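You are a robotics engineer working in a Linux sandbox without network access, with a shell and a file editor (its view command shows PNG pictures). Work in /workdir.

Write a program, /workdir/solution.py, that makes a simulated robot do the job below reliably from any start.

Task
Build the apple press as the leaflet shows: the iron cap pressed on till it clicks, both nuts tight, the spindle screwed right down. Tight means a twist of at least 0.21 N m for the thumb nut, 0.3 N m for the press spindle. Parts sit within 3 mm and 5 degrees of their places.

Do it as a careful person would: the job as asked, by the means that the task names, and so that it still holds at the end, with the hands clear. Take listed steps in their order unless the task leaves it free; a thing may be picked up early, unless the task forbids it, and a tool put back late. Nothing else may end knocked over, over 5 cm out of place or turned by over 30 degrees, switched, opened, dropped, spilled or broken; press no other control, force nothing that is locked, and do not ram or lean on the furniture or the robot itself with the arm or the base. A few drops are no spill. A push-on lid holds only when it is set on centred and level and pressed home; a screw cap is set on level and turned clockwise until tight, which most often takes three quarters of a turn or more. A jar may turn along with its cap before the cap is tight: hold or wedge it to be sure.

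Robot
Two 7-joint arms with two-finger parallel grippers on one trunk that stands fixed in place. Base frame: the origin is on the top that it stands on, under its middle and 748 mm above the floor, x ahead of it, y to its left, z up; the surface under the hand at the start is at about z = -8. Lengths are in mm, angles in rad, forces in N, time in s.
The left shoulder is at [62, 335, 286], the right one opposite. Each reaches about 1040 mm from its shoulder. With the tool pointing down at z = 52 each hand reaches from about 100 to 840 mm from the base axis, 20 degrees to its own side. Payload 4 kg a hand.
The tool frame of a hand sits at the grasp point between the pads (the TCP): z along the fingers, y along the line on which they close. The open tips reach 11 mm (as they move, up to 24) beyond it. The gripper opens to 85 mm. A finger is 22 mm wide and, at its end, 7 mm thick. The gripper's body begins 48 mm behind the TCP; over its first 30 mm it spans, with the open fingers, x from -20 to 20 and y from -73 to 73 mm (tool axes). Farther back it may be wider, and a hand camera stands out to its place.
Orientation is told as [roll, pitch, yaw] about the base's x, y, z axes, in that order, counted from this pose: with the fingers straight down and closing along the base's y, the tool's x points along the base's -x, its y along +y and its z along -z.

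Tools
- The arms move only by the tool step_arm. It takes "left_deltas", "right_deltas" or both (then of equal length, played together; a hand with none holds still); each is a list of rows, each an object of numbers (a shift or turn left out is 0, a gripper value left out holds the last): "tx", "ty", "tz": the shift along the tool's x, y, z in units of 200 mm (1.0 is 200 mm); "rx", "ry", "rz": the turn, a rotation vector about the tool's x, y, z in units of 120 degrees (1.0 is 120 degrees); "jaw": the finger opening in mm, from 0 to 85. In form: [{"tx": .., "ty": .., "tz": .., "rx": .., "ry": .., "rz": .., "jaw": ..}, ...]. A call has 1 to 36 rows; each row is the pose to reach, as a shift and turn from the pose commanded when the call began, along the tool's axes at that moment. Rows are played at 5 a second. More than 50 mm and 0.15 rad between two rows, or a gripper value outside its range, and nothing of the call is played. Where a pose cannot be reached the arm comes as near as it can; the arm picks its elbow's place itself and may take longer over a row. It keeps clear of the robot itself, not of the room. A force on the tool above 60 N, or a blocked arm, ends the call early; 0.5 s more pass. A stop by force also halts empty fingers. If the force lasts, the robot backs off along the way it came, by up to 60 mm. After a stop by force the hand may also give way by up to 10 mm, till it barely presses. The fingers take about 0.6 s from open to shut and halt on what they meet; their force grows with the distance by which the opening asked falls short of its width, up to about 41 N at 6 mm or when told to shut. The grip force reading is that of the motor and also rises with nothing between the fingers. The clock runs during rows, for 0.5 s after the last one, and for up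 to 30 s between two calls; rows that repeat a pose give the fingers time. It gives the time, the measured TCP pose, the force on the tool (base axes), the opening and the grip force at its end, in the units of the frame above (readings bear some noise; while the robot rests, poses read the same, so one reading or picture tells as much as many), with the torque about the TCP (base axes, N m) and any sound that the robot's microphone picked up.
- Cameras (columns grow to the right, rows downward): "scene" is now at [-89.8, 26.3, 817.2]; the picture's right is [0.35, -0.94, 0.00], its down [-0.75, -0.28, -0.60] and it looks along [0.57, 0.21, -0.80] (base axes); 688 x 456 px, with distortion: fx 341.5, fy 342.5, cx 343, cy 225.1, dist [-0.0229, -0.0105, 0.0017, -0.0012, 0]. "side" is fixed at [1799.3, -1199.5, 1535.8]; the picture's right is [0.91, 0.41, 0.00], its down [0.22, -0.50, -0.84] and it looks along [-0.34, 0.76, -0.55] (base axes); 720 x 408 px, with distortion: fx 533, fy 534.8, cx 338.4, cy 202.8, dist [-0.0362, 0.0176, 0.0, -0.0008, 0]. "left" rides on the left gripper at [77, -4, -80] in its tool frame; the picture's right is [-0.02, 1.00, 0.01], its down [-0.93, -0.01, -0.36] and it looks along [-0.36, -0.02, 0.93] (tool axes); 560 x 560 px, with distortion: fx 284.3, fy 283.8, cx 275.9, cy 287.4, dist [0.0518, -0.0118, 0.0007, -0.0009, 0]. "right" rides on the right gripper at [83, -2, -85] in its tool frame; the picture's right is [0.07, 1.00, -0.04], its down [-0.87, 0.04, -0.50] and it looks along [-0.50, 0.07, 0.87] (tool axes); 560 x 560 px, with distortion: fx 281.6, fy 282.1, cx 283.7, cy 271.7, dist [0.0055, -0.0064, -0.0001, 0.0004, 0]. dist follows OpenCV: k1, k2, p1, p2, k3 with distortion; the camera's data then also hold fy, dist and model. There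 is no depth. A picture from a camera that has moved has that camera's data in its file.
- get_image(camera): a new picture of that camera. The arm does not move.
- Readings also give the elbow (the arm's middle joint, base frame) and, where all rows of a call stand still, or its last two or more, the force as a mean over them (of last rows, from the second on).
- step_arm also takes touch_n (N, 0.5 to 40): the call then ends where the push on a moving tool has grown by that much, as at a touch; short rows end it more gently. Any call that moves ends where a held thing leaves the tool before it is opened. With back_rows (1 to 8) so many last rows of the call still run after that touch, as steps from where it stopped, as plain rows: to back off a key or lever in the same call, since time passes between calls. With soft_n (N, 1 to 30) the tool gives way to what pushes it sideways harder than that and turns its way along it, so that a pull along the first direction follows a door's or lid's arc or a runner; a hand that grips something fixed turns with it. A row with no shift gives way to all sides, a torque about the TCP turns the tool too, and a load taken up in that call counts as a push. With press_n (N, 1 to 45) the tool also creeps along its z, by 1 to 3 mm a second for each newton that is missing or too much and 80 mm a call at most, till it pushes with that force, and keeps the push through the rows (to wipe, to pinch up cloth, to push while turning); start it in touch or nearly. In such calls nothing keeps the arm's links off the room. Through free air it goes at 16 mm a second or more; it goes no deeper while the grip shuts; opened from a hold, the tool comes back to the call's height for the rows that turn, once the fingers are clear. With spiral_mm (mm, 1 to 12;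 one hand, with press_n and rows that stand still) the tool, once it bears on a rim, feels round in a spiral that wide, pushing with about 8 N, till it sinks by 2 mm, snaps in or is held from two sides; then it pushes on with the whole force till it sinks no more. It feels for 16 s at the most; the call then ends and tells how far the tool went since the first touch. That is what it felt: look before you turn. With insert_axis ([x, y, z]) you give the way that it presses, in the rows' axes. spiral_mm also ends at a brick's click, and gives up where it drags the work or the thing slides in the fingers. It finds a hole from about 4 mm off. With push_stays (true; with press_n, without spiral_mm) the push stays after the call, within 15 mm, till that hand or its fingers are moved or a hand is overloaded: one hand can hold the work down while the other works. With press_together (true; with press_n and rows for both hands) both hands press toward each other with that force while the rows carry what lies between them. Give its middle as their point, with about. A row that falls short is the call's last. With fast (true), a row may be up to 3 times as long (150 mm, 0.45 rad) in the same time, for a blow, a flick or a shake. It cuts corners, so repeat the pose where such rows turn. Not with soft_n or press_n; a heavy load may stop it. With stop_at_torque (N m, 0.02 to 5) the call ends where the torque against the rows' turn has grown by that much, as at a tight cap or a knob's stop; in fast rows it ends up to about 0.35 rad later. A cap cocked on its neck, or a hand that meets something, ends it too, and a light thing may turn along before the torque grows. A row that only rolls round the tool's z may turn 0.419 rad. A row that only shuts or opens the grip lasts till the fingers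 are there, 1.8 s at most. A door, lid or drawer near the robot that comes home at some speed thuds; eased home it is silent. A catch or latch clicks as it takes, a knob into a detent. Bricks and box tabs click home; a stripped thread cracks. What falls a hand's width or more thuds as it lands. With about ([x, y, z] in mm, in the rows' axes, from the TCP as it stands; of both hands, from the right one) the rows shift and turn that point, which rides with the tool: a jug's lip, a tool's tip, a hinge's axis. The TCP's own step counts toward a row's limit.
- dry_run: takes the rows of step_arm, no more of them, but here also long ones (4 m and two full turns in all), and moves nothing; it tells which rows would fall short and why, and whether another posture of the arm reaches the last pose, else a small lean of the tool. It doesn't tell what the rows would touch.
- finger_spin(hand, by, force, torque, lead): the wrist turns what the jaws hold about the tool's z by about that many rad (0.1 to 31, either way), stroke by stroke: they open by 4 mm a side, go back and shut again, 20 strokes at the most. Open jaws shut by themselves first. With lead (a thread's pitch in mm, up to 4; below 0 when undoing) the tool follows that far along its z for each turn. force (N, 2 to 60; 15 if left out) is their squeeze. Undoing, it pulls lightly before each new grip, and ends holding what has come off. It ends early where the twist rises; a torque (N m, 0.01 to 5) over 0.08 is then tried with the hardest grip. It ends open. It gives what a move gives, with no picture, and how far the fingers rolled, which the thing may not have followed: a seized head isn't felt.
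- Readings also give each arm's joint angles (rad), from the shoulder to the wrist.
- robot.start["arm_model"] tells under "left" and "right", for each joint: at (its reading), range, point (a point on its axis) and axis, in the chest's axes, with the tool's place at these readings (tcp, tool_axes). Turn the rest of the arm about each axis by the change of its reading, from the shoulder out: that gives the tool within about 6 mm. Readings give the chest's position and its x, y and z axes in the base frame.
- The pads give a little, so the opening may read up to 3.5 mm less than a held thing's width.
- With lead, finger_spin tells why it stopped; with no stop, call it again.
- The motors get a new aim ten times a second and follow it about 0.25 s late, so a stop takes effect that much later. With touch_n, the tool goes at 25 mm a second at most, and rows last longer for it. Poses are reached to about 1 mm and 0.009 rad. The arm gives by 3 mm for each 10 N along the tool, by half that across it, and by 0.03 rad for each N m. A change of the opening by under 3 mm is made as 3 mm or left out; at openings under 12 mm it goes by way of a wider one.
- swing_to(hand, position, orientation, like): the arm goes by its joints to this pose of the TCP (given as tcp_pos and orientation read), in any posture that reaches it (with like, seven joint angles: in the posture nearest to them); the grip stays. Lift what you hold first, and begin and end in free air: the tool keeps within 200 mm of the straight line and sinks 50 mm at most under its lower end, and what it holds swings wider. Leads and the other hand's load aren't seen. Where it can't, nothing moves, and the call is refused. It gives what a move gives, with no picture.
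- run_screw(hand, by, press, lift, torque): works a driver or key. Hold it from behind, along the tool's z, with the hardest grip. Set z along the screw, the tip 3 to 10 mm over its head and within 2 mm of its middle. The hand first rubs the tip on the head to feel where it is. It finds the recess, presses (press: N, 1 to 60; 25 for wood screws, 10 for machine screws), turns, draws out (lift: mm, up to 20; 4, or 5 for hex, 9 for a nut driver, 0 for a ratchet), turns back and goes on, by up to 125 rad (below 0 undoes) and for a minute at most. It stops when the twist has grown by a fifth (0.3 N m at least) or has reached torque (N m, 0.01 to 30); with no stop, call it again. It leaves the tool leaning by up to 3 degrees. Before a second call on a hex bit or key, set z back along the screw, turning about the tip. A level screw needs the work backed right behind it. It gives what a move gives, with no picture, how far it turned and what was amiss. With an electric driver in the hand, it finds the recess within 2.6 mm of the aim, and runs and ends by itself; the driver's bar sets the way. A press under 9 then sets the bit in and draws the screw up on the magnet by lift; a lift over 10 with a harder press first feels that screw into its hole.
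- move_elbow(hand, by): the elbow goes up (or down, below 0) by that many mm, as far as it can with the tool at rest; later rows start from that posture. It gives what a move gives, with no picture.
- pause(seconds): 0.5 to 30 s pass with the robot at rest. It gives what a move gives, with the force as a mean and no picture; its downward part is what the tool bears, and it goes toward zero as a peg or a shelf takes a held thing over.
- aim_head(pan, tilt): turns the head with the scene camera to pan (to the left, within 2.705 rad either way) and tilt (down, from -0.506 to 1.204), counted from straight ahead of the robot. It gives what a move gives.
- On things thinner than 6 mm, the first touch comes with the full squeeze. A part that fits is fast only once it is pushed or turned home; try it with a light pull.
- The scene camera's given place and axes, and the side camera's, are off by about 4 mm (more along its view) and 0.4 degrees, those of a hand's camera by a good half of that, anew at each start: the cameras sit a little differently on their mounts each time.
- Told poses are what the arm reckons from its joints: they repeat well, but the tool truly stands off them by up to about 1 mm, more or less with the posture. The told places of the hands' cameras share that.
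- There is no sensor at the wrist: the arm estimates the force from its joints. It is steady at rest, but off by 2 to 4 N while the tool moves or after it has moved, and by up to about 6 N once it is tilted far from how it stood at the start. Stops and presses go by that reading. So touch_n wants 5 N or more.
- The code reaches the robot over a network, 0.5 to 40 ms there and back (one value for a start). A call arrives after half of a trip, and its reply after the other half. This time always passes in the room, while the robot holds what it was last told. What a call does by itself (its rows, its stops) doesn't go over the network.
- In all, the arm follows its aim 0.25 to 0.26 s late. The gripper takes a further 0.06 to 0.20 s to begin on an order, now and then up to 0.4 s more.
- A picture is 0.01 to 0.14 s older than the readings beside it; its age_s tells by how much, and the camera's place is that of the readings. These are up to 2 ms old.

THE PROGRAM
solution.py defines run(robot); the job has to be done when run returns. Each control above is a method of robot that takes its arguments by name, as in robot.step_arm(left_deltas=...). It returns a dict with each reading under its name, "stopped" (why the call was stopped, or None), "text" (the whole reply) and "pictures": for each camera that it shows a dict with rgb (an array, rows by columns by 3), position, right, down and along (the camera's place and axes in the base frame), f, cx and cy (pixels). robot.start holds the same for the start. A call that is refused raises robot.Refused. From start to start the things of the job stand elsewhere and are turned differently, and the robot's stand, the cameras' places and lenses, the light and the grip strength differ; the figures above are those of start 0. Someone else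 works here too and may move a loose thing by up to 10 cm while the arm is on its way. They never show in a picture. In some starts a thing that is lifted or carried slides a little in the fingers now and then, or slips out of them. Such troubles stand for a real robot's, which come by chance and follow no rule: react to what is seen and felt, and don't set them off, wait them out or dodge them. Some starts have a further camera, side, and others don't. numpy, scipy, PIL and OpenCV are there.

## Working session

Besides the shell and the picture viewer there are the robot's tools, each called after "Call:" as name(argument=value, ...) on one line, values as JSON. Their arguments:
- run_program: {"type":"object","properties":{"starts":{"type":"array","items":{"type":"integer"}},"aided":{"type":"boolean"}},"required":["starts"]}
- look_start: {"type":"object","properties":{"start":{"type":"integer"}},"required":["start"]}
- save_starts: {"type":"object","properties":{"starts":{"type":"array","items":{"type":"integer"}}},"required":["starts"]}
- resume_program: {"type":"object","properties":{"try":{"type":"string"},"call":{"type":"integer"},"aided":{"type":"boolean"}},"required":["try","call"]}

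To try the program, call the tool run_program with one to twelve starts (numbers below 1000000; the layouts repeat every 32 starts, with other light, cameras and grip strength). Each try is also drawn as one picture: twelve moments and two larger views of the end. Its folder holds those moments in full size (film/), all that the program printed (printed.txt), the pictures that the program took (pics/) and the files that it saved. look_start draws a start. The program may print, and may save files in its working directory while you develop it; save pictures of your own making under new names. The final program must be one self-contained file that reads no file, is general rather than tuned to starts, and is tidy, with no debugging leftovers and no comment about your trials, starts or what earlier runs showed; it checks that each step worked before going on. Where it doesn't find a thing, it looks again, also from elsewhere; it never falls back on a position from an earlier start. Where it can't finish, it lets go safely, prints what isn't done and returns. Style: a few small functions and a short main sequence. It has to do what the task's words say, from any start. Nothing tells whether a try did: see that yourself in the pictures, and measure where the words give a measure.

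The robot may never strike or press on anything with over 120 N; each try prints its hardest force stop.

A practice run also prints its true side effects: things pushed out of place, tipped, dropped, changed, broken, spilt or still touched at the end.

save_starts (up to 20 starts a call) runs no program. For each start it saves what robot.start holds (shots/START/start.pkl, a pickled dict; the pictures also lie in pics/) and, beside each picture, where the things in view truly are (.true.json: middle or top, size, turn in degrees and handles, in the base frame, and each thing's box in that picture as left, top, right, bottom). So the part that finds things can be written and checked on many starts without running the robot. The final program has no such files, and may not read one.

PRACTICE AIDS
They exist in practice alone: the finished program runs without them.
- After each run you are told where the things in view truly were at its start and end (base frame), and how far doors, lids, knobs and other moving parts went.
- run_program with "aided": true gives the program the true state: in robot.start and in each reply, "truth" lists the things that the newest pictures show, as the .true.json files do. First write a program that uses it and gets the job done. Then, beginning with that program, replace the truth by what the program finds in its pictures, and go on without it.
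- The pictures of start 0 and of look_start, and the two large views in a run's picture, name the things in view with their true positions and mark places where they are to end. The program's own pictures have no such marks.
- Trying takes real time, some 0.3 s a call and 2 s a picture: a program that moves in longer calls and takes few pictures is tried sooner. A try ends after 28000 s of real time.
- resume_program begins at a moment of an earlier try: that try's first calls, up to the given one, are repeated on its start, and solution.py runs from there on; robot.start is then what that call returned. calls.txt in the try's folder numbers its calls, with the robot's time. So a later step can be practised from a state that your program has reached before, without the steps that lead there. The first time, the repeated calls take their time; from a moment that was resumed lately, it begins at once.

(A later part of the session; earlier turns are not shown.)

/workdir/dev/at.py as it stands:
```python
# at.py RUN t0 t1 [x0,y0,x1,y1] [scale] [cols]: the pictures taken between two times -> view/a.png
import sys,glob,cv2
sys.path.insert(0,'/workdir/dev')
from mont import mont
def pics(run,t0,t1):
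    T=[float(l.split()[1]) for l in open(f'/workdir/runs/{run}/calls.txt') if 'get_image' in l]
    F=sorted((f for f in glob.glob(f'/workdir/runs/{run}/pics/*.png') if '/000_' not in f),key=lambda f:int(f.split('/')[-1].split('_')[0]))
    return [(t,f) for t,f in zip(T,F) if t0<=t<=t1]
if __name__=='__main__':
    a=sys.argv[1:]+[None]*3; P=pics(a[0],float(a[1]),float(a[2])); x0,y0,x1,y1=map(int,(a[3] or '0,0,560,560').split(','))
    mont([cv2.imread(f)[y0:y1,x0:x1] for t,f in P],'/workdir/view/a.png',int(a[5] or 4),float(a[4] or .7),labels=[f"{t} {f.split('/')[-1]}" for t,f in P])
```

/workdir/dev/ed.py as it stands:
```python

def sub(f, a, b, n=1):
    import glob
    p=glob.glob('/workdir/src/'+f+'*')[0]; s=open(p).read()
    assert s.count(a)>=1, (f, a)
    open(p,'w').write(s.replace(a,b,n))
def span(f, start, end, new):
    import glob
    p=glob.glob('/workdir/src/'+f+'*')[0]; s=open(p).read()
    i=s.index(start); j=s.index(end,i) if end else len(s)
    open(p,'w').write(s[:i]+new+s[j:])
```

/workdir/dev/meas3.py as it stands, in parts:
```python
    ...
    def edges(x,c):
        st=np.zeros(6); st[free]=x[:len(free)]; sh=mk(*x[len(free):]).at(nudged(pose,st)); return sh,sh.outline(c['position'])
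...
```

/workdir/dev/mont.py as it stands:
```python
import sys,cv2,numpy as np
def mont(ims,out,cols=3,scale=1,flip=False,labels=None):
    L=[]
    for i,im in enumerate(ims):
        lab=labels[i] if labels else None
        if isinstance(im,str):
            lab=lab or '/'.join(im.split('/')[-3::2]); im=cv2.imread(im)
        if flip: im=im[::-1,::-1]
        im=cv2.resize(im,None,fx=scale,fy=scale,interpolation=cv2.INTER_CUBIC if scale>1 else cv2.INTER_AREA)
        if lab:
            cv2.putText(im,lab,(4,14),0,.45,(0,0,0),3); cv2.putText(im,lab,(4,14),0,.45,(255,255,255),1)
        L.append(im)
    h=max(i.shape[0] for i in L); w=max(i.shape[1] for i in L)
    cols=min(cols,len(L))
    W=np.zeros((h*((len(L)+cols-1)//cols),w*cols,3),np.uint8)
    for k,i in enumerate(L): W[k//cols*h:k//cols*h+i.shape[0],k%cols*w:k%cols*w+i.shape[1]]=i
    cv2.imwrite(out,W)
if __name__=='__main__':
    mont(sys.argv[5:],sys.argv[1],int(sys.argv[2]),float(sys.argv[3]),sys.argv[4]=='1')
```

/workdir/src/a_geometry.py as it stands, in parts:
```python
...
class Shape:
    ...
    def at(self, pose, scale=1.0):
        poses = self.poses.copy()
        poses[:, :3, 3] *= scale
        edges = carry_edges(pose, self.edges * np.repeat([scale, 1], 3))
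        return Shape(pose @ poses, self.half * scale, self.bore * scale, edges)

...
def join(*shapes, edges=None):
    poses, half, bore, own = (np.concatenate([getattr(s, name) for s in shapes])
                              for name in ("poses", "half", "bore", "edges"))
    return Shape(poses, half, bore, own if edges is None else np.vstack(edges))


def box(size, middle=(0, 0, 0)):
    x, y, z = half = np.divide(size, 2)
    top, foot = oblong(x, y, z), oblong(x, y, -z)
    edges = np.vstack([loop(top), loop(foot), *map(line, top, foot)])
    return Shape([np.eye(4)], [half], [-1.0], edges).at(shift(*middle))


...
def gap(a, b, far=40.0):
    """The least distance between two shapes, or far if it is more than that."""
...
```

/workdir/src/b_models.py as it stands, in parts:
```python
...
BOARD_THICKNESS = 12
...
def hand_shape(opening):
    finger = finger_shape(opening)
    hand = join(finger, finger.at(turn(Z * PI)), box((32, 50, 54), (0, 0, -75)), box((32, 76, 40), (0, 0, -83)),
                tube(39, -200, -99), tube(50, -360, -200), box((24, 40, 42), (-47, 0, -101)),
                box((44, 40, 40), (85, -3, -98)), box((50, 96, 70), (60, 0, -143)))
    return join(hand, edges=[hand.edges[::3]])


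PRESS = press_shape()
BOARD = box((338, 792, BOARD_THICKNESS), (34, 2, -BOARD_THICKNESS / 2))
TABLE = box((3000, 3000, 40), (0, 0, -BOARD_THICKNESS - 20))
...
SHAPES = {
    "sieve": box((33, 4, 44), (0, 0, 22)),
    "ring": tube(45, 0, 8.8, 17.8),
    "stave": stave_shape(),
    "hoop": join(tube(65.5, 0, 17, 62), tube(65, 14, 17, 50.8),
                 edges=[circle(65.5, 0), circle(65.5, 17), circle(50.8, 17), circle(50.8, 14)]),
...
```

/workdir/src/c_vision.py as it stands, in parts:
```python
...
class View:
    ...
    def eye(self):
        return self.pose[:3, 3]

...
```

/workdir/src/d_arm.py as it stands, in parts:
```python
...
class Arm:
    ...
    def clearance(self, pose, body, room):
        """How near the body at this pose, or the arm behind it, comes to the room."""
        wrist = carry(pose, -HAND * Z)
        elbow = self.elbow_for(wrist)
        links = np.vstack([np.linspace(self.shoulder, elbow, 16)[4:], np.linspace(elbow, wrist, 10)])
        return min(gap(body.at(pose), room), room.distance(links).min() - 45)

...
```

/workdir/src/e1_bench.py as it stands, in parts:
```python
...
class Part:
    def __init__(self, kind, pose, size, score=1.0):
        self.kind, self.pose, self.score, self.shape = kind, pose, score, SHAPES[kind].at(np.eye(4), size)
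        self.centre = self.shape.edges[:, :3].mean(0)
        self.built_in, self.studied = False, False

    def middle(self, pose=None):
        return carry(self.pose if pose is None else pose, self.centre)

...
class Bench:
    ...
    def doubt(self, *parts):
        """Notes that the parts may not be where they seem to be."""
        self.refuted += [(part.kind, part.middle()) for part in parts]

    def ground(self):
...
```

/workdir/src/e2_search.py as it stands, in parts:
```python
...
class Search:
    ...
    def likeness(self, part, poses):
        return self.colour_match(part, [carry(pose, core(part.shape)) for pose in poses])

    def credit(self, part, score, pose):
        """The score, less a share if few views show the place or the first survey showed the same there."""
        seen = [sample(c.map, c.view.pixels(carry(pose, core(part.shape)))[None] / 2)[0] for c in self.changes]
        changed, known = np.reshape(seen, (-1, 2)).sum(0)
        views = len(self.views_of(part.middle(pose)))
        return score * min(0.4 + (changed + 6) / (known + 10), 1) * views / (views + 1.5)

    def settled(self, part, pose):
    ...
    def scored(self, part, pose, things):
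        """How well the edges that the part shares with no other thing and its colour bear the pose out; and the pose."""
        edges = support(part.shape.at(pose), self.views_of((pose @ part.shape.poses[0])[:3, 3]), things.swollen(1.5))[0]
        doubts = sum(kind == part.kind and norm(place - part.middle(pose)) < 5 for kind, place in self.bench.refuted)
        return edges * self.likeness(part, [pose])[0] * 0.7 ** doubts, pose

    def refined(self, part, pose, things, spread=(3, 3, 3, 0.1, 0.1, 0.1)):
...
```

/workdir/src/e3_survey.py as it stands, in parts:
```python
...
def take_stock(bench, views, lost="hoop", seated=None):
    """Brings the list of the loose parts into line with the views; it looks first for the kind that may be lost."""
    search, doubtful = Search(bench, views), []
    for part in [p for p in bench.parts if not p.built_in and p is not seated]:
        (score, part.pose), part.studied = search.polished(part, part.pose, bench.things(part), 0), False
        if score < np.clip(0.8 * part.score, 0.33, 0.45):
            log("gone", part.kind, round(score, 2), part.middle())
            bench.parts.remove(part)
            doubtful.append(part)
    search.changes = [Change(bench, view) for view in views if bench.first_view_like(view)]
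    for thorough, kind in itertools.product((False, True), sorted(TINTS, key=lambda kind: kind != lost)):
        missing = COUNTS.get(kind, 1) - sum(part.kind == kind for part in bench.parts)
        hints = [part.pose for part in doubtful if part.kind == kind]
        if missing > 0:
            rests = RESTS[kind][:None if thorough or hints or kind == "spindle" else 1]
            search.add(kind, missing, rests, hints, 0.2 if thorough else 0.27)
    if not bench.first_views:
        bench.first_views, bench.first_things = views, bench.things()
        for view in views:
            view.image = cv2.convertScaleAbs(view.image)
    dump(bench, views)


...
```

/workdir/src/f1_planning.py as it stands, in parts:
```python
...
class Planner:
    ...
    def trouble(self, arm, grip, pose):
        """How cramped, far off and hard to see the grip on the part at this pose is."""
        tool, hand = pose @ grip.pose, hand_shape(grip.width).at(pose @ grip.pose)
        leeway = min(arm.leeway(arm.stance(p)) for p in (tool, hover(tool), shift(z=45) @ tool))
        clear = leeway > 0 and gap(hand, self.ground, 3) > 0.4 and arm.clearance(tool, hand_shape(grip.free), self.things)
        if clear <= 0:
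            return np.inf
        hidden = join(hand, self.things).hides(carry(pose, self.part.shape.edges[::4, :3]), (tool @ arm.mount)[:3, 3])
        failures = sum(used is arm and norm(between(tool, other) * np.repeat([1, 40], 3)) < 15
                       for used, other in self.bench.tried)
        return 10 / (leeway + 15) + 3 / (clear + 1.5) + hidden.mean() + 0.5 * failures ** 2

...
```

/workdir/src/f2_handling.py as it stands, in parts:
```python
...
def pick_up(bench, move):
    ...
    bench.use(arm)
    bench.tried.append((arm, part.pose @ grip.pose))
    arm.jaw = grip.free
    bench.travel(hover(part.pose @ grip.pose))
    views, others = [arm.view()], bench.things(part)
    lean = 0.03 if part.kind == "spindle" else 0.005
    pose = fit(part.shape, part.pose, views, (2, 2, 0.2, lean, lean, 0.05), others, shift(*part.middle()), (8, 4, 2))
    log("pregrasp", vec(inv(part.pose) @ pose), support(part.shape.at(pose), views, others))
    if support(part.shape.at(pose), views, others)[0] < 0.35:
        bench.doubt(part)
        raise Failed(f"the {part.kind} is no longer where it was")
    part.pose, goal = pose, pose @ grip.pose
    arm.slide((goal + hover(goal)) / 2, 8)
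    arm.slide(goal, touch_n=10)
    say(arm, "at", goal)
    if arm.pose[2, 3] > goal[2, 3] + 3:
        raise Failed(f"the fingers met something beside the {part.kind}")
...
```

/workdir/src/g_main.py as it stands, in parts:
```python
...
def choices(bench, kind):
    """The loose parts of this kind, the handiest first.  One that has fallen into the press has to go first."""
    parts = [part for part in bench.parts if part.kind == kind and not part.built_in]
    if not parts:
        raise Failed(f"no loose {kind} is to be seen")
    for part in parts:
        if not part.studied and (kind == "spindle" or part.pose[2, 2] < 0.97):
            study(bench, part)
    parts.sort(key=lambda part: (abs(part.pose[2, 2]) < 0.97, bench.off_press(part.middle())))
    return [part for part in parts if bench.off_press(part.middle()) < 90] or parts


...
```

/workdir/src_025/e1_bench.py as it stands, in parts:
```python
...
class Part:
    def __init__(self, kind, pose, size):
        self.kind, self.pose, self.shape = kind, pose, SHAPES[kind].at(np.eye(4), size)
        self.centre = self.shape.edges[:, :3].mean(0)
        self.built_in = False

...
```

```bash
cd /workdir/dev; python3 - <<'E'
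from ed import *
sub('b_','box((338, 792, BOARD_THICKNESS), (34, 2, -BOARD','box((340, 800, BOARD_THICKNESS), (35, 0, -BOARD')
sub('f1_','''        clear = leeway > 0 and gap(hand, self.ground, 3) > 0.4 and arm.clearance(tool, hand_shape(grip.free), self.things)
        if clear <= 0:
            return np.inf
''','''        if leeway <= 0 or gap(join(hand, hand_shape(grip.free).at(tool)), self.ground, 3) < 0.4:
            return np.inf
        if (clear := arm.clearance(tool, hand_shape(grip.free), self.things)) <= 0:
            return np.inf
''')
sub('e1_','''        self.built_in, self.studied = False, False
''','''        self.clarity = 0.72 if kind == "spindle" else 1.0
        self.built_in, self.studied = False, False
''')
sub('e2_','''        doubts = sum(kind == part.kind and norm(place - part.middle(pose)) < 5 for kind, place in self.bench.refuted)
        return edges * self.likeness(part, [pose])[0] * 0.7 ** doubts, pose
''','''        return edges / part.clarity * self.likeness(part, [pose])[0], pose
''')
sub('e2_','''        """The score, less a share if few views show the place or the first survey showed the same there."""''','''        """The score, less a share if few views show the place, it has not changed, or it was tried in vain."""''')
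sub('e2_','''        return score * min(0.4 + (changed + 6) / (known + 10), 1) * views / (views + 1.5)
''','''        doubts = sum(kind == part.kind and norm(place - part.middle(pose)) < 5 for kind, place in self.bench.refuted)
        return score * min(0.4 + (changed + 6) / (known + 10), 1) * views / (views + 1.5) * 0.7 ** doubts
''')
sub('e1_','''        self.refuted += [(part.kind, part.middle()) for part in parts]
''','''        for part in parts:
            self.refuted.append((part.kind, part.middle()))
            part.least_score = np.inf
''')
sub('e1_','''        self.kind, self.pose, self.score, self.shape = kind, pose, score, SHAPES[kind].at(np.eye(4), size)
        self.centre = self.shape.edges[:, :3].mean(0)
''','''        self.kind, self.pose, self.shape = kind, pose, SHAPES[kind].at(np.eye(4), size)
        self.centre, self.least_score = self.shape.edges[:, :3].mean(0), np.clip(0.8 * score, 0.33, 0.45)
''')
sub('e3_','np.clip(0.8 * part.score, 0.33, 0.45)','part.least_score')
sub('f2_','views, others)[0] < 0.35:','views, others)[0] < 0.33 * part.clarity:')
E
awk '/LET FALL sieve/{f=1} f{print; if(/MISHAP 0 3/)exit}' ../runs/029_start109/printed.txt | cut -c1-135 | head -50; python3 at.py 029_start109 240 345 130,200,430,500 0.8 6
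```

```text
!! LET FALL sieve 162.7 [123.  86. 210.]
!! MISHAP 0 1 Failed('let fall') 163.8 []
       in seat? [-0.41 -0.44  0.44  0.12 -0.21 -0.42] 0.12
       gone sieve 0.08 [680.05  40.73  28.2 ]
       found sieve 0.47 0.73 [797. 130.  23.] [ 1. -0. -0.] next 0
   [survey2]
       studied [797. 130.  23.] [ 1. -0. -0.] 0.58
== sieve left 30 60 0.0 True
       pregrasp [-0.    0.24 -0.66 -0.06  0.05 -0.03] (0.62, 85)
 263.9 at [ 0.46 -0.21 -0.71 -0.    0.2  -0.03] f [ 0.6 -0.3  1.3] t [-0.09  0.1  -0.02] o 20.7 0.1 []
 265.0 shut 3.8 [ 0.46 -0.01  0.39 -0.    0.2  -0.03] f [ 0.6 -0.3  0.6] t [-0.05  0.06 -0.04] o 3.5 40.1 []
       hold [ 1.97 -0.   -3.1  -0.   -2.58  0.  ] 0.31
       host [-0.16 -0.3  -0.25  0.    0.    0.03] (0.83, 166)
       down [-0.47 -0.02 21.62 -0.05  0.61  0.24] [ 0.5 -0.2  0.1]
 302.3 spiral  f [ 1.4 -8.3  6.8] t [ 0.01 -0.25 -0.06] o 3.9 40.0 ['the left tool went since the first touch: [-2.1, -0.3, -0.4]']
       down [ 1.25 -0.15 21.31  0.87  0.01  1.66]
       hold [ 2.55  0.19 -3.35 -0.01 -3.61  0.04] 0.4
       host [ 0.18 -0.07 -0.14  0.    0.   -0.13] (0.89, 261)
       down [ 0.67 -0.25 24.48 -0.2   0.1   0.06] [ 1.  -0.5  0.9]
 323.9 spiral  f [2.5 0.1 6. ] t [ 0.4  -0.17  0.24] o 3.5 39.5 ['the left tool went since the first touch: [-2.9, -2.8, -1.2]']
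       down [ 3.67  1.38 23.46  1.92  1.61  3.1 ]
       hold [ 2.14  0.18 -3.62  0.   -0.27  0.04] 0.42
       host [-0.   -0.17 -0.17  0.    0.   -0.12] (0.88, 270)
       down [-0.12 -0.1  27.94 -0.01  0.63  0.08] [ 2.1 -1.4 -0.4]
 345.4 spiral  f [ 8.3 -3.3  6.2] t [ 0.19 -0.33 -0.1 ] o 3.9 39.8 ['the left tool went since the first touch: [-4.2, -4.3, -1.1]']
       down [ 5.12  0.65 26.95  0.8   0.67  3.4 ]
!! MISHAP 0 2 Failed('the sieve does not go into its place') 346.1 []
       hold [ 0.11  0.32 -0.01  0.01 -0.03  0.07] 0.49
       host [-0.01  0.33 -0.15 -0.01 -0.   -0.  ] (0.77, 109)
       down [10.74 -0.75 -0.58  0.14 -0.72 -0.14] [ 1.7 -0.2  0.9]
 382.7 spiral  f [-0.6  0.5  7.4] t [ 0.35 -0.28 -0.06] o 3.5 39.4 ['the left tool went since the first touch: [1.4, -1.5, -1.6]']
       down [ 9.7  -1.53 -0.36  1.85 -1.01  0.27]
       hold [ 2.08 -0.05 -3.43  0.01  0.25 -0.02] 0.52
       host [-0.1   0.32 -0.03  0.    0.    0.  ] (0.79, 99)
       down [11.74 -0.44 -0.31  0.08 -0.59  0.4 ] [ 1.6 -0.2  1.1]
 406.6 spiral  f [ 0.9 -1.7  7.2] t [ 0.1  -0.08 -0.22] o 3.5 39.6 ['the left tool went since the first touch: [-0.5, -0.8, -1.4]']
       down [10.76 -0.49  0.77  0.84 -0.83  0.76]
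       hold [ 2.19  0.39 -3.08  0.1   3.82  0.03] 0.56
       host [-0.08  0.36 -0.17 -0.01 -0.   -0.  ] (0.79, 109)
       down [10.81 -0.59  0.11  0.05 -0.38  0.27] [1.8 0.8 1.8]
 430.8 spiral  f [-3.7 -1.8  7.1] t [-0.03 -0.18 -0.13] o 3.5 39.4 ['the left tool went since the first touch: [0.5, -0.2, 0.0]']
       down [10.51 -1.67 -0.32 -0.99 -0.15  0.07]
       elbow 55 5
       in seat? [-0.38 -0.44  0.95  0.27 -0.08 -0.25] 0.12
       gone sieve 0.21 [796.82 131.78  22.97]
       found sieve 0.41 0.67 [806. 139.  28.] [-0.  0.  1.] next 0
   [survey3]
== sieve left 30 30 0.0 True
       pregrasp [ 0.29 -0.31  0.   -0.07  0.01 -0.76] (0.57, 85)
 525.4 at [-0.18 -0.19 -0.41 -0.12 -0.13 -0.17] f [-0.1  2.  -0.6] t [-0.24 -0.04 -0.11] o 21.1 0.0 []
```

View /workdir/view/a.png

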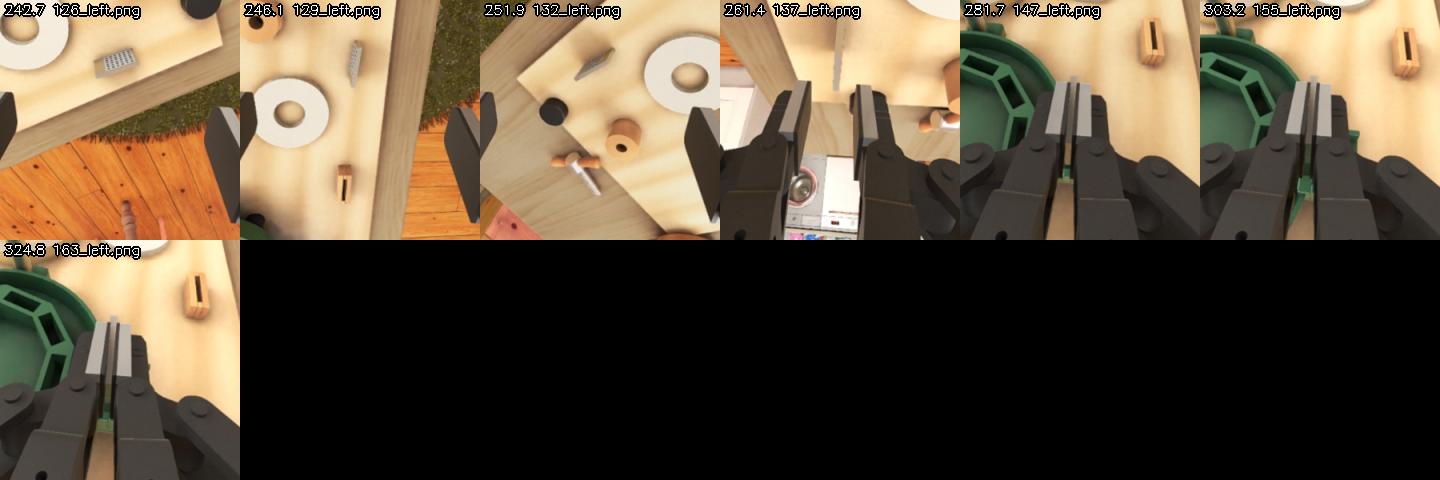

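```bash
cd /workdir; wc -l src/*.py; cat src/a_geometry.py src/b_models.py
```

```text
  186 src/a_geometry.py
  165 src/b_models.py
  207 src/c_vision.py
  220 src/d_arm.py
  177 src/e1_bench.py
   97 src/e1b_fallen.py
  135 src/e2_search.py
  108 src/e3_survey.py
  129 src/f1_planning.py
  237 src/f2_handling.py
  109 src/g_main.py
 1770 total
"""Builds the apple press with two arms and their hand cameras.

Every part is a small model of boxes and tubes.  The models' edges are fitted to
the pictures to find the parts, on the table and in the fingers, and the same
models tell which grips and ways are free.  Lengths are in mm, angles in rad.
"""
import copy
import itertools
import re
from collections import namedtuple
from contextlib import suppress
from functools import lru_cache

import cv2
import numpy as np
from numpy.linalg import inv, norm
from scipy.optimize import linprog
from scipy.spatial.transform import Rotation

X, Y, Z = np.eye(3)
PI = np.pi
DEG = PI / 180


class Failed(Exception):
    """A step did not work."""


# ---------------------------------------------------------------- geometry

def unit(v):
    return v / np.maximum(norm(v, axis=-1, keepdims=True), 1e-9)


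def shift(x=0.0, y=0.0, z=0.0):
    pose = np.eye(4)
    pose[:3, 3] = x, y, z
    return pose


def turn(rotvec):
    pose = np.eye(4)
    pose[:3, :3] = cv2.Rodrigues(np.asarray(rotvec, float))[0]
    return pose


def frame(origin, z, x):
    """The pose with this z axis whose x axis is as near to x as it can be."""
    z = unit(np.asarray(z, float))
    y = unit(np.cross(z, x))
    pose = shift(*origin)
    pose[:3, :3] = np.c_[np.cross(y, z), y, z]
    return pose


def carry(pose, points):
    return np.asarray(points) @ pose[:3, :3].T + pose[:3, 3]


def nudged(pose, step):
    """The pose shifted by step[:3] and turned on the spot by step[3:6]."""
    new = turn(step[3:6]) @ pose
    new[:3, 3] = pose[:3, 3] + step[:3]
    return new


def between(a, b):
    """The step that nudges pose a into pose b."""
    return np.r_[b[:3, 3] - a[:3, 3], Rotation.from_matrix(b[:3, :3] @ a[:3, :3].T).as_rotvec()]


def line(a, b):
    """Rows of (point, direction) along a straight edge."""
    a, b = np.asarray(a, float), np.asarray(b, float)
    count = int(np.clip(norm(b - a) / 3, 2, 20))
    along = (np.arange(count)[:, None] + 0.8) / (count + 0.6)
    return np.hstack([a + (b - a) * along, np.tile(unit(b - a), (count, 1))])


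def loop(corners):
    return np.vstack([line(a, b) for a, b in zip(corners, np.roll(corners, 1, 0))])


def oblong(x, y, z):
    return np.array([(x, y, z), (-x, y, z), (-x, -y, z), (x, -y, z)])


def circle(radius, z):
    a = np.linspace(0, 2 * PI, int(np.clip(2.5 * radius, 16, 72)), endpoint=False)
    return np.c_[radius * np.cos(a), radius * np.sin(a), z + 0 * a, -np.sin(a), np.cos(a), 0 * a]


def carry_edges(pose, edges):
    return np.hstack([carry(pose, edges[:, :3]), edges[:, 3:] @ pose[:3, :3].T])


class Shape:
    """Boxes and tubes (pose, half sizes, bore; a box has a bore below 0) with their sharp edges."""

    def __init__(self, poses, half, bore, edges):
        self.poses, self.half, self.bore, self.edges = map(np.asarray, (poses, half, bore, edges))

    def at(self, pose, scale=1.0):
        poses = self.poses.copy()
        poses[:, :3, 3] *= scale
        edges = carry_edges(pose, self.edges * np.repeat([scale, 1], 3))
        return Shape(pose @ poses, self.half * scale, self.bore * scale, edges)

    def swollen(self, by, solids=slice(None)):
        """The shape, or some of its solids, made thicker all round."""
        bore = np.where(self.bore > 0, (self.bore - by).clip(0), self.bore)
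        return Shape(self.poses[solids], self.half[solids] + by, bore[solids], self.edges)

    def local(self, points):
        return (np.atleast_2d(points) - self.poses[:, None, :3, 3]) @ self.poses[:, :3, :3]

    def outline(self, eye):
        """The sharp edges, and the flanks of the tubes as they show from the eye."""
        edges = [self.edges]
        for pose, half, bore, (seen,) in zip(self.poses, self.half, self.bore, self.local(eye)):
            if bore >= 0 and norm(seen[:2]) > 1.2 * half[0]:
                for side in (-1, 1):
                    a = np.arctan2(seen[1], seen[0]) + side * np.arccos(half[0] / norm(seen[:2]))
                    flank = half * (np.cos(a), np.sin(a), 1)
                    edges.append(line(*carry(pose, [flank * (1, 1, -1), flank])))
        return np.vstack(edges)

    def hides(self, points, eye):
        """Which of the points the eye cannot see for this shape."""
        p = self.local(points)
        d = self.local(eye) - p + 1e-7
        half, bore = self.half[:, None] - 0.25, self.bore[:, None]
        ends = (-half - p) / d, (half - p) / d
        enter, leave = np.minimum(*ends).max(2).clip(0), np.maximum(*ends).min(2).clip(None, 1)
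        a, b, c = ((u[..., :2] * v[..., :2]).sum(2) for u, v in ((d, d), (p, d), (p, p)))
        outer, inner = (np.sqrt(np.maximum(b * b - a * (c - r * r), 0)) for r in (half[..., 0], bore + 0.25))
        enter = np.where(bore < 0, enter, np.maximum(enter, (-b - outer) / a))
        leave = np.where(bore < 0, leave, np.minimum(leave, (-b + outer) / a))
        in_bore = (bore > 0) & (enter > (-b - inner) / a) & (leave < (-b + inner) / a)
        return ((enter < leave) & ~in_bore).any(0)

    def distance(self, points):
        """How far each point is from the shape; below 0 inside it."""
        p = np.abs(self.local(points))
        out = p - self.half[:, None]
        tubes = self.bore >= 0
        radius, bore = np.hypot(p[tubes, :, 0], p[tubes, :, 1]), self.bore[tubes, None]
        out[tubes, :, 0] = radius - self.half[tubes, :1]
        out[tubes, :, 1] = np.where(bore > 0, bore - radius, -np.inf)
        return (norm(out.clip(0), axis=2) + out.max(2).clip(None, 0)).min(0)


def join(*shapes, edges=None):
    poses, half, bore, own = (np.concatenate([getattr(s, name) for s in shapes])
                              for name in ("poses", "half", "bore", "edges"))
    return Shape(poses, half, bore, own if edges is None else np.vstack(edges))


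def box(size, middle=(0, 0, 0)):
    x, y, z = half = np.divide(size, 2)
    top, foot = oblong(x, y, z), oblong(x, y, -z)
    edges = np.vstack([loop(top), loop(foot), *map(line, top, foot)])
    return Shape([np.eye(4)], [half], [-1.0], edges).at(shift(*middle))


def tube(radius, low, high, bore=0.0):
    z = (high - low) / 2
    edges = np.vstack([circle(r, end) for r in (radius, bore) if r for end in (z, -z)])
    return Shape([np.eye(4)], [(radius, radius, z)], [bore], edges).at(shift(z=low + z))


def gap(a, b, far=40.0):
    """The least distance between two shapes, or far if it is more than that."""
    least = far
    for solid, other in ((a, b), (b, a)):
        points = other.edges[:, :3]
        middle, extent = solid.poses[:, :3, 3], (np.abs(solid.poses[:, :3, :3]) @ solid.half[..., None])[..., 0]
        low, high = middle - extent - far, middle + extent + far
        points = points[((points > low.min(0)) & (points < high.max(0))).all(1)]
        if len(points):
            near = ((low < points.max(0)) & (high > points.min(0))).all(1)
            if near.any():
                least = min(least, solid.swollen(0, near).distance(points).min())
    return least


# ---------------------------------------------------------------- models
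# The press's frame lies on the board under its middle: x to the spout, the posts along y.
# All measures are at size 1; the kit's true size is measured on the press.

FLOOR, RIM, SOCKET, GROOVE = 28, 48, 54, 88
POST, SHOULDER, STUD_TOP = 96, 174, 202
BOARD_THICKNESS = 12


def press_shape():
    corners = (np.arange(10) + 0.5) * PI / 5
    decagon = np.c_[np.cos(corners), np.sin(corners), 0 * corners] / np.cos(PI / 10)
    socket = loop(oblong(4.75, 13.25, RIM) + SOCKET * X)
    bowl = np.vstack([circle(85.9, 44), circle(82.8, 44)])
    posts = [tube(*size).at(shift(y=y)) for y in (POST, -POST)
             for size in ((7, 30, SHOULDER), (4, SHOULDER, STUD_TOP))]
    guides = [box((17.5, 8.8, 26), (86.8, y, RIM - 13)) for y in (17.3, -17.3)]
    edges = [loop(decagon * r + RIM * Z) for r in (45.9, 62.1)]
    edges += [carry_edges(turn(Z * k * PI / 5), socket) for k in range(10)]
    edges += [bowl[bowl[:, 0] < 79], *(p.edges for p in posts), *(g.edges[g.edges[:, 2] > RIM - 1] for g in guides)]
    return join(tube(86, 22, 44, 82.8), tube(83, 22, FLOOR), tube(62, FLOOR, RIM, 47), *posts, *guides,
                box((30, 226, 16), (0, 0, 22)), box((30, 40, 12), (95, 0, 28)), edges=edges)


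def stave_shape():
    body, core = box((25.8, 9, 111), (0, 0, 57.5)), box((21.8, 5, 115), (0, 0, 57.5))
    return join(body, core, edges=[body.edges, *(loop(oblong(10.9, 2.5, z)) for z in (0, 115))])


def beam_shape():
    bar, bush = box((225, 29.6, 14), (0, 0, 7)), tube(14, 14, 22, 6.2)
    holes = [carry_edges(shift(x=x), circle(4.5, z)) for x in (POST, -POST) for z in (0, 14)]
    return join(bar, bush, edges=[bar.edges, bush.edges, *holes])


def spindle_shape():
    handle = tube(6.15, -43.2, 43.2).at(shift(z=76.2) @ turn(Y * PI / 2))
    return join(tube(10.8, 64, 85.5), tube(5.1, 0, 64), handle)


def tip_reach(opening):
    """How far the finger tips stand beyond the TCP."""
    return np.sqrt(57.15 ** 2 - (opening / 2 - 5.5) ** 2) - 32.8


def finger_shape(opening):
    y, z = opening / 2, tip_reach(opening)

    def link(a, b, width, thickness):
        a, b = np.r_[0, a], np.r_[0, b]
        return box((width, thickness, norm(b - a) + 10)).at(frame((a + b) / 2, b - a, X))

    return join(box((22, 6.8, 37.5), (0, y + 3.4, z - 18.75)), box((16, 6, 36), (0, y + 9.6, z - 23.5)),
                link((y + 7, z - 45), (y + 26, z - 51), 27, 12), link((y + 7, z - 47), (13, -80), 39, 12),
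                link((y + 26, z - 49), (55 + y / 8, -60 - y * 0.65), 27, 13))


@lru_cache(maxsize=200)
def hand_shape(opening):
    finger = finger_shape(opening)
    hand = join(finger, finger.at(turn(Z * PI)), box((32, 50, 54), (0, 0, -75)), box((32, 76, 40), (0, 0, -83)),
                tube(39, -200, -99), tube(50, -360, -200), box((24, 40, 42), (-47, 0, -101)),
                box((44, 40, 40), (85, -3, -98)), box((50, 96, 70), (60, 0, -143)))
    return join(hand, edges=[hand.edges[::3]])


PRESS = press_shape()
BOARD = box((340, 800, BOARD_THICKNESS), (35, 0, -BOARD_THICKNESS / 2))
TABLE = box((3000, 3000, 40), (0, 0, -BOARD_THICKNESS - 20))
HOLDERS = {
    "sieve": [box((16, 46, 16), (160, 115, 8))],
    "stave": [box((23, 40, 18), (x, -171.5 - 46 * k, 9)) for k in range(5) for x in (65, -40)],
    "spindle": [tube(20, 0, 30, 6.7).at(shift(65, 325))],
}
FIXTURES = join(*itertools.chain(*HOLDERS.values()))
SHAPES = {
    "sieve": box((33, 4, 44), (0, 0, 22)),
    "ring": tube(45, 0, 8.8, 17.8),
    "stave": stave_shape(),
    "hoop": join(tube(65.5, 0, 17, 62), tube(65, 14, 17, 50.8),
                 edges=[circle(65.5, 0), circle(65.5, 17), circle(50.8, 17), circle(50.8, 14)]),
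    "plunger": join(tube(45, 0, 16), tube(14, 16, 116)),
    "cap": tube(17.9, 0, 14.6),
    "beam": beam_shape(),
    "nut": join(tube(14.7, 4, 14, 4), tube(9, 0, 4, 4)),
    "spindle": spindle_shape(),
}
COUNTS = {"stave": 10, "nut": 2}
OBLONG = ("sieve", "stave", "beam", "spindle")
REVERSIBLE = ("stave", "ring")

# The edges that tell a part's foot from its top; on the sieve, the sides of its lowest holes.
FOOT_MARKS = {"cap": [circle(14, 0)], "hoop": [circle(62, 0)], "nut": [circle(9, 0)],
              "sieve": [line((x, y, 6), (x, y, 7)) for x in np.linspace(-13.2, 13.2, 12) for y in (2, -2)]}

# A thread's pitch, how far the part goes down on it, its tight twist, and the turn after which the part grips alike.
Thread = namedtuple("Thread", "pitch length tight period")
THREADS = {"nut": Thread(1.25, 8, 0.21, PI / 6), "spindle": Thread(5, 22, 0.3, PI)}

# How a part can rest, as turns from the way it stands in the press.
RESTS = {"sieve": [0 * X, X * PI / 2], "ring": [0 * X], "stave": [0 * X, X * PI / 2, Y * PI / 2],
         "hoop": [0 * X, X * PI / 2, X * PI], "plunger": [0 * X, X * 1.87], "cap": [0 * X, X * PI / 2, X * PI],
         "beam": [0 * X, X * PI / 2], "nut": [0 * X, X * PI / 2, X * PI], "spindle": [0 * X, X * 1.49]}

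# Brightness, redness and yellowness beside the board's, and how far they vary; in the order of the search.
TINTS = {"hoop": [(0.05, -0.05, -0.17), (0.6, 0.22, 0.33)], "beam": [(-0.36, 0.57, -0.19), (0.6, 0.45, 0.55)],
         "ring": [(0.36, -0.12, -0.23), (0.6, 0.22, 0.3)], "plunger": [(-0.03, 0.14, 0.18), (0.6, 0.28, 0.45)],
         "stave": [(-0.41, 0.21, 0.18), (0.6, 0.26, 0.5)], "cap": [(-0.75, -0.06, -0.23), (0.6, 0.22, 0.3)],
         "nut": [(-0.3, 0.15, 0.63), (0.6, 0.3, 0.62)], "spindle": [(0.06, -0.06, -0.18), (0.6, 0.22, 0.33)],
         "sieve": [(0.02, -0.06, -0.19), (0.6, 0.22, 0.33)]}

ROUND, FACES, EDGES = np.arange(20) * PI / 10, (0, PI), (PI / 2, -PI / 2)


def round_axis(height, headings, radius=0):
    return [turn(Z * heading) @ shift(0, radius, height) for heading in headings]


# Where a part can be pinched: the places, with y across the fingers, the width there,
# how far the tips must at least reach beyond the place, and how awkward the pinch is.
PINCHES = {
    "sieve": [(round_axis(40, FACES), 4, 5, 0), (round_axis(36, EDGES), 33, -10, 2),
              (round_axis(27, EDGES), 33, -10, 2.3), (round_axis(10, EDGES), 33, 0, 4),
              ([shift(z=22) @ turn(X * side) for side in EDGES], 44, 0, 5)],
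    "ring": [(round_axis(12.5, ROUND), 0, 8, 0), (round_axis(5, ROUND, 29.5), 31, 0, 1)],
    "stave": [(round_axis(105, FACES), 9, 0, 0), (round_axis(102, EDGES), 25.8, -7, 2),
              *((round_axis(z, FACES), 9, 0, 5 - z / 30) for z in (85, 70, 55)),
              *((round_axis(z, EDGES), 25.8, -7, 5 - z / 30) for z in (85, 70, 55))],
    "hoop": [(round_axis(17, ROUND, 57.5), 16, 5, 0)],
    "plunger": [(round_axis(102, ROUND), 28, 5, 0), (round_axis(70, ROUND), 28, 5, 1)],
    "cap": [(round_axis(12.5, ROUND), 35.8, 3, 0), (round_axis(7.3, ROUND), 35.8, 0, 2)],
    "beam": [(round_axis(12.5, FACES), 29.6, 3, 0),
             ([turn(Z * side) @ shift(x, 0, 10.5) for x in (25, -25) for side in FACES], 29.6, 3, 3),
             ([shift(x, 0, 7) @ turn(X * side) for x in (30, -30) for side in EDGES], 14, 5, 3),
             (round_axis(22, ROUND), 28, 4, 2)],
    "nut": [(round_axis(13.5, ROUND), 29, 5, 0), (round_axis(7, ROUND), 29, 0, 2)],
    "spindle": [(round_axis(78, FACES), 21.8, 5, 0),
                (round_axis(50, np.add.outer(EDGES, (0, 0.1, -0.1, 0.35, -0.35)).ravel()), 11.5, 4, 1),
                ([shift(x, 0, 76.2) @ turn(X * (side + lean))
                  for x in (25, -25) for side in EDGES for lean in (0.08, -0.08)], 11.5, 4, 3)],
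}
Grip = namedtuple("Grip", "pose width free shut cost")


def depths(tilt):
    """How far the tips may reach beyond the place; fingers that come aslant may take a flat thing by their corners."""
    sine, cosine = abs(np.sin(tilt)), abs(np.cos(tilt))
    return 10, 8, 7, 6, 5, 4, 3, 1.2, *((corner - 11 * cosine) / sine for corner in (3, 1.2) if 0.7 < sine < 0.99)


@lru_cache(maxsize=None)
def grips(kind, size):
    """The ways to hold a part.  A pinch of width 0 spreads the fingers in a hole instead."""
    found = []
    for places, width, bite, cost in PINCHES[kind]:
        width *= size
        tilts = np.r_[-165:181:15, -85, 85] * DEG if width else [0]
        openings = (width, width + 17, 0) if width else (0, 0, 19)
        for place, tilt in itertools.product(places, tilts):
            pose = shift(*place[:3, 3] * (size - 1)) @ place @ turn(X * PI) @ turn(Y * tilt)
            found += [Grip(pose @ shift(z=depth - tip_reach(width)), *openings, cost + (10 - depth) / 3)
                      for depth in depths(tilt) if depth >= bite]
    return found
```

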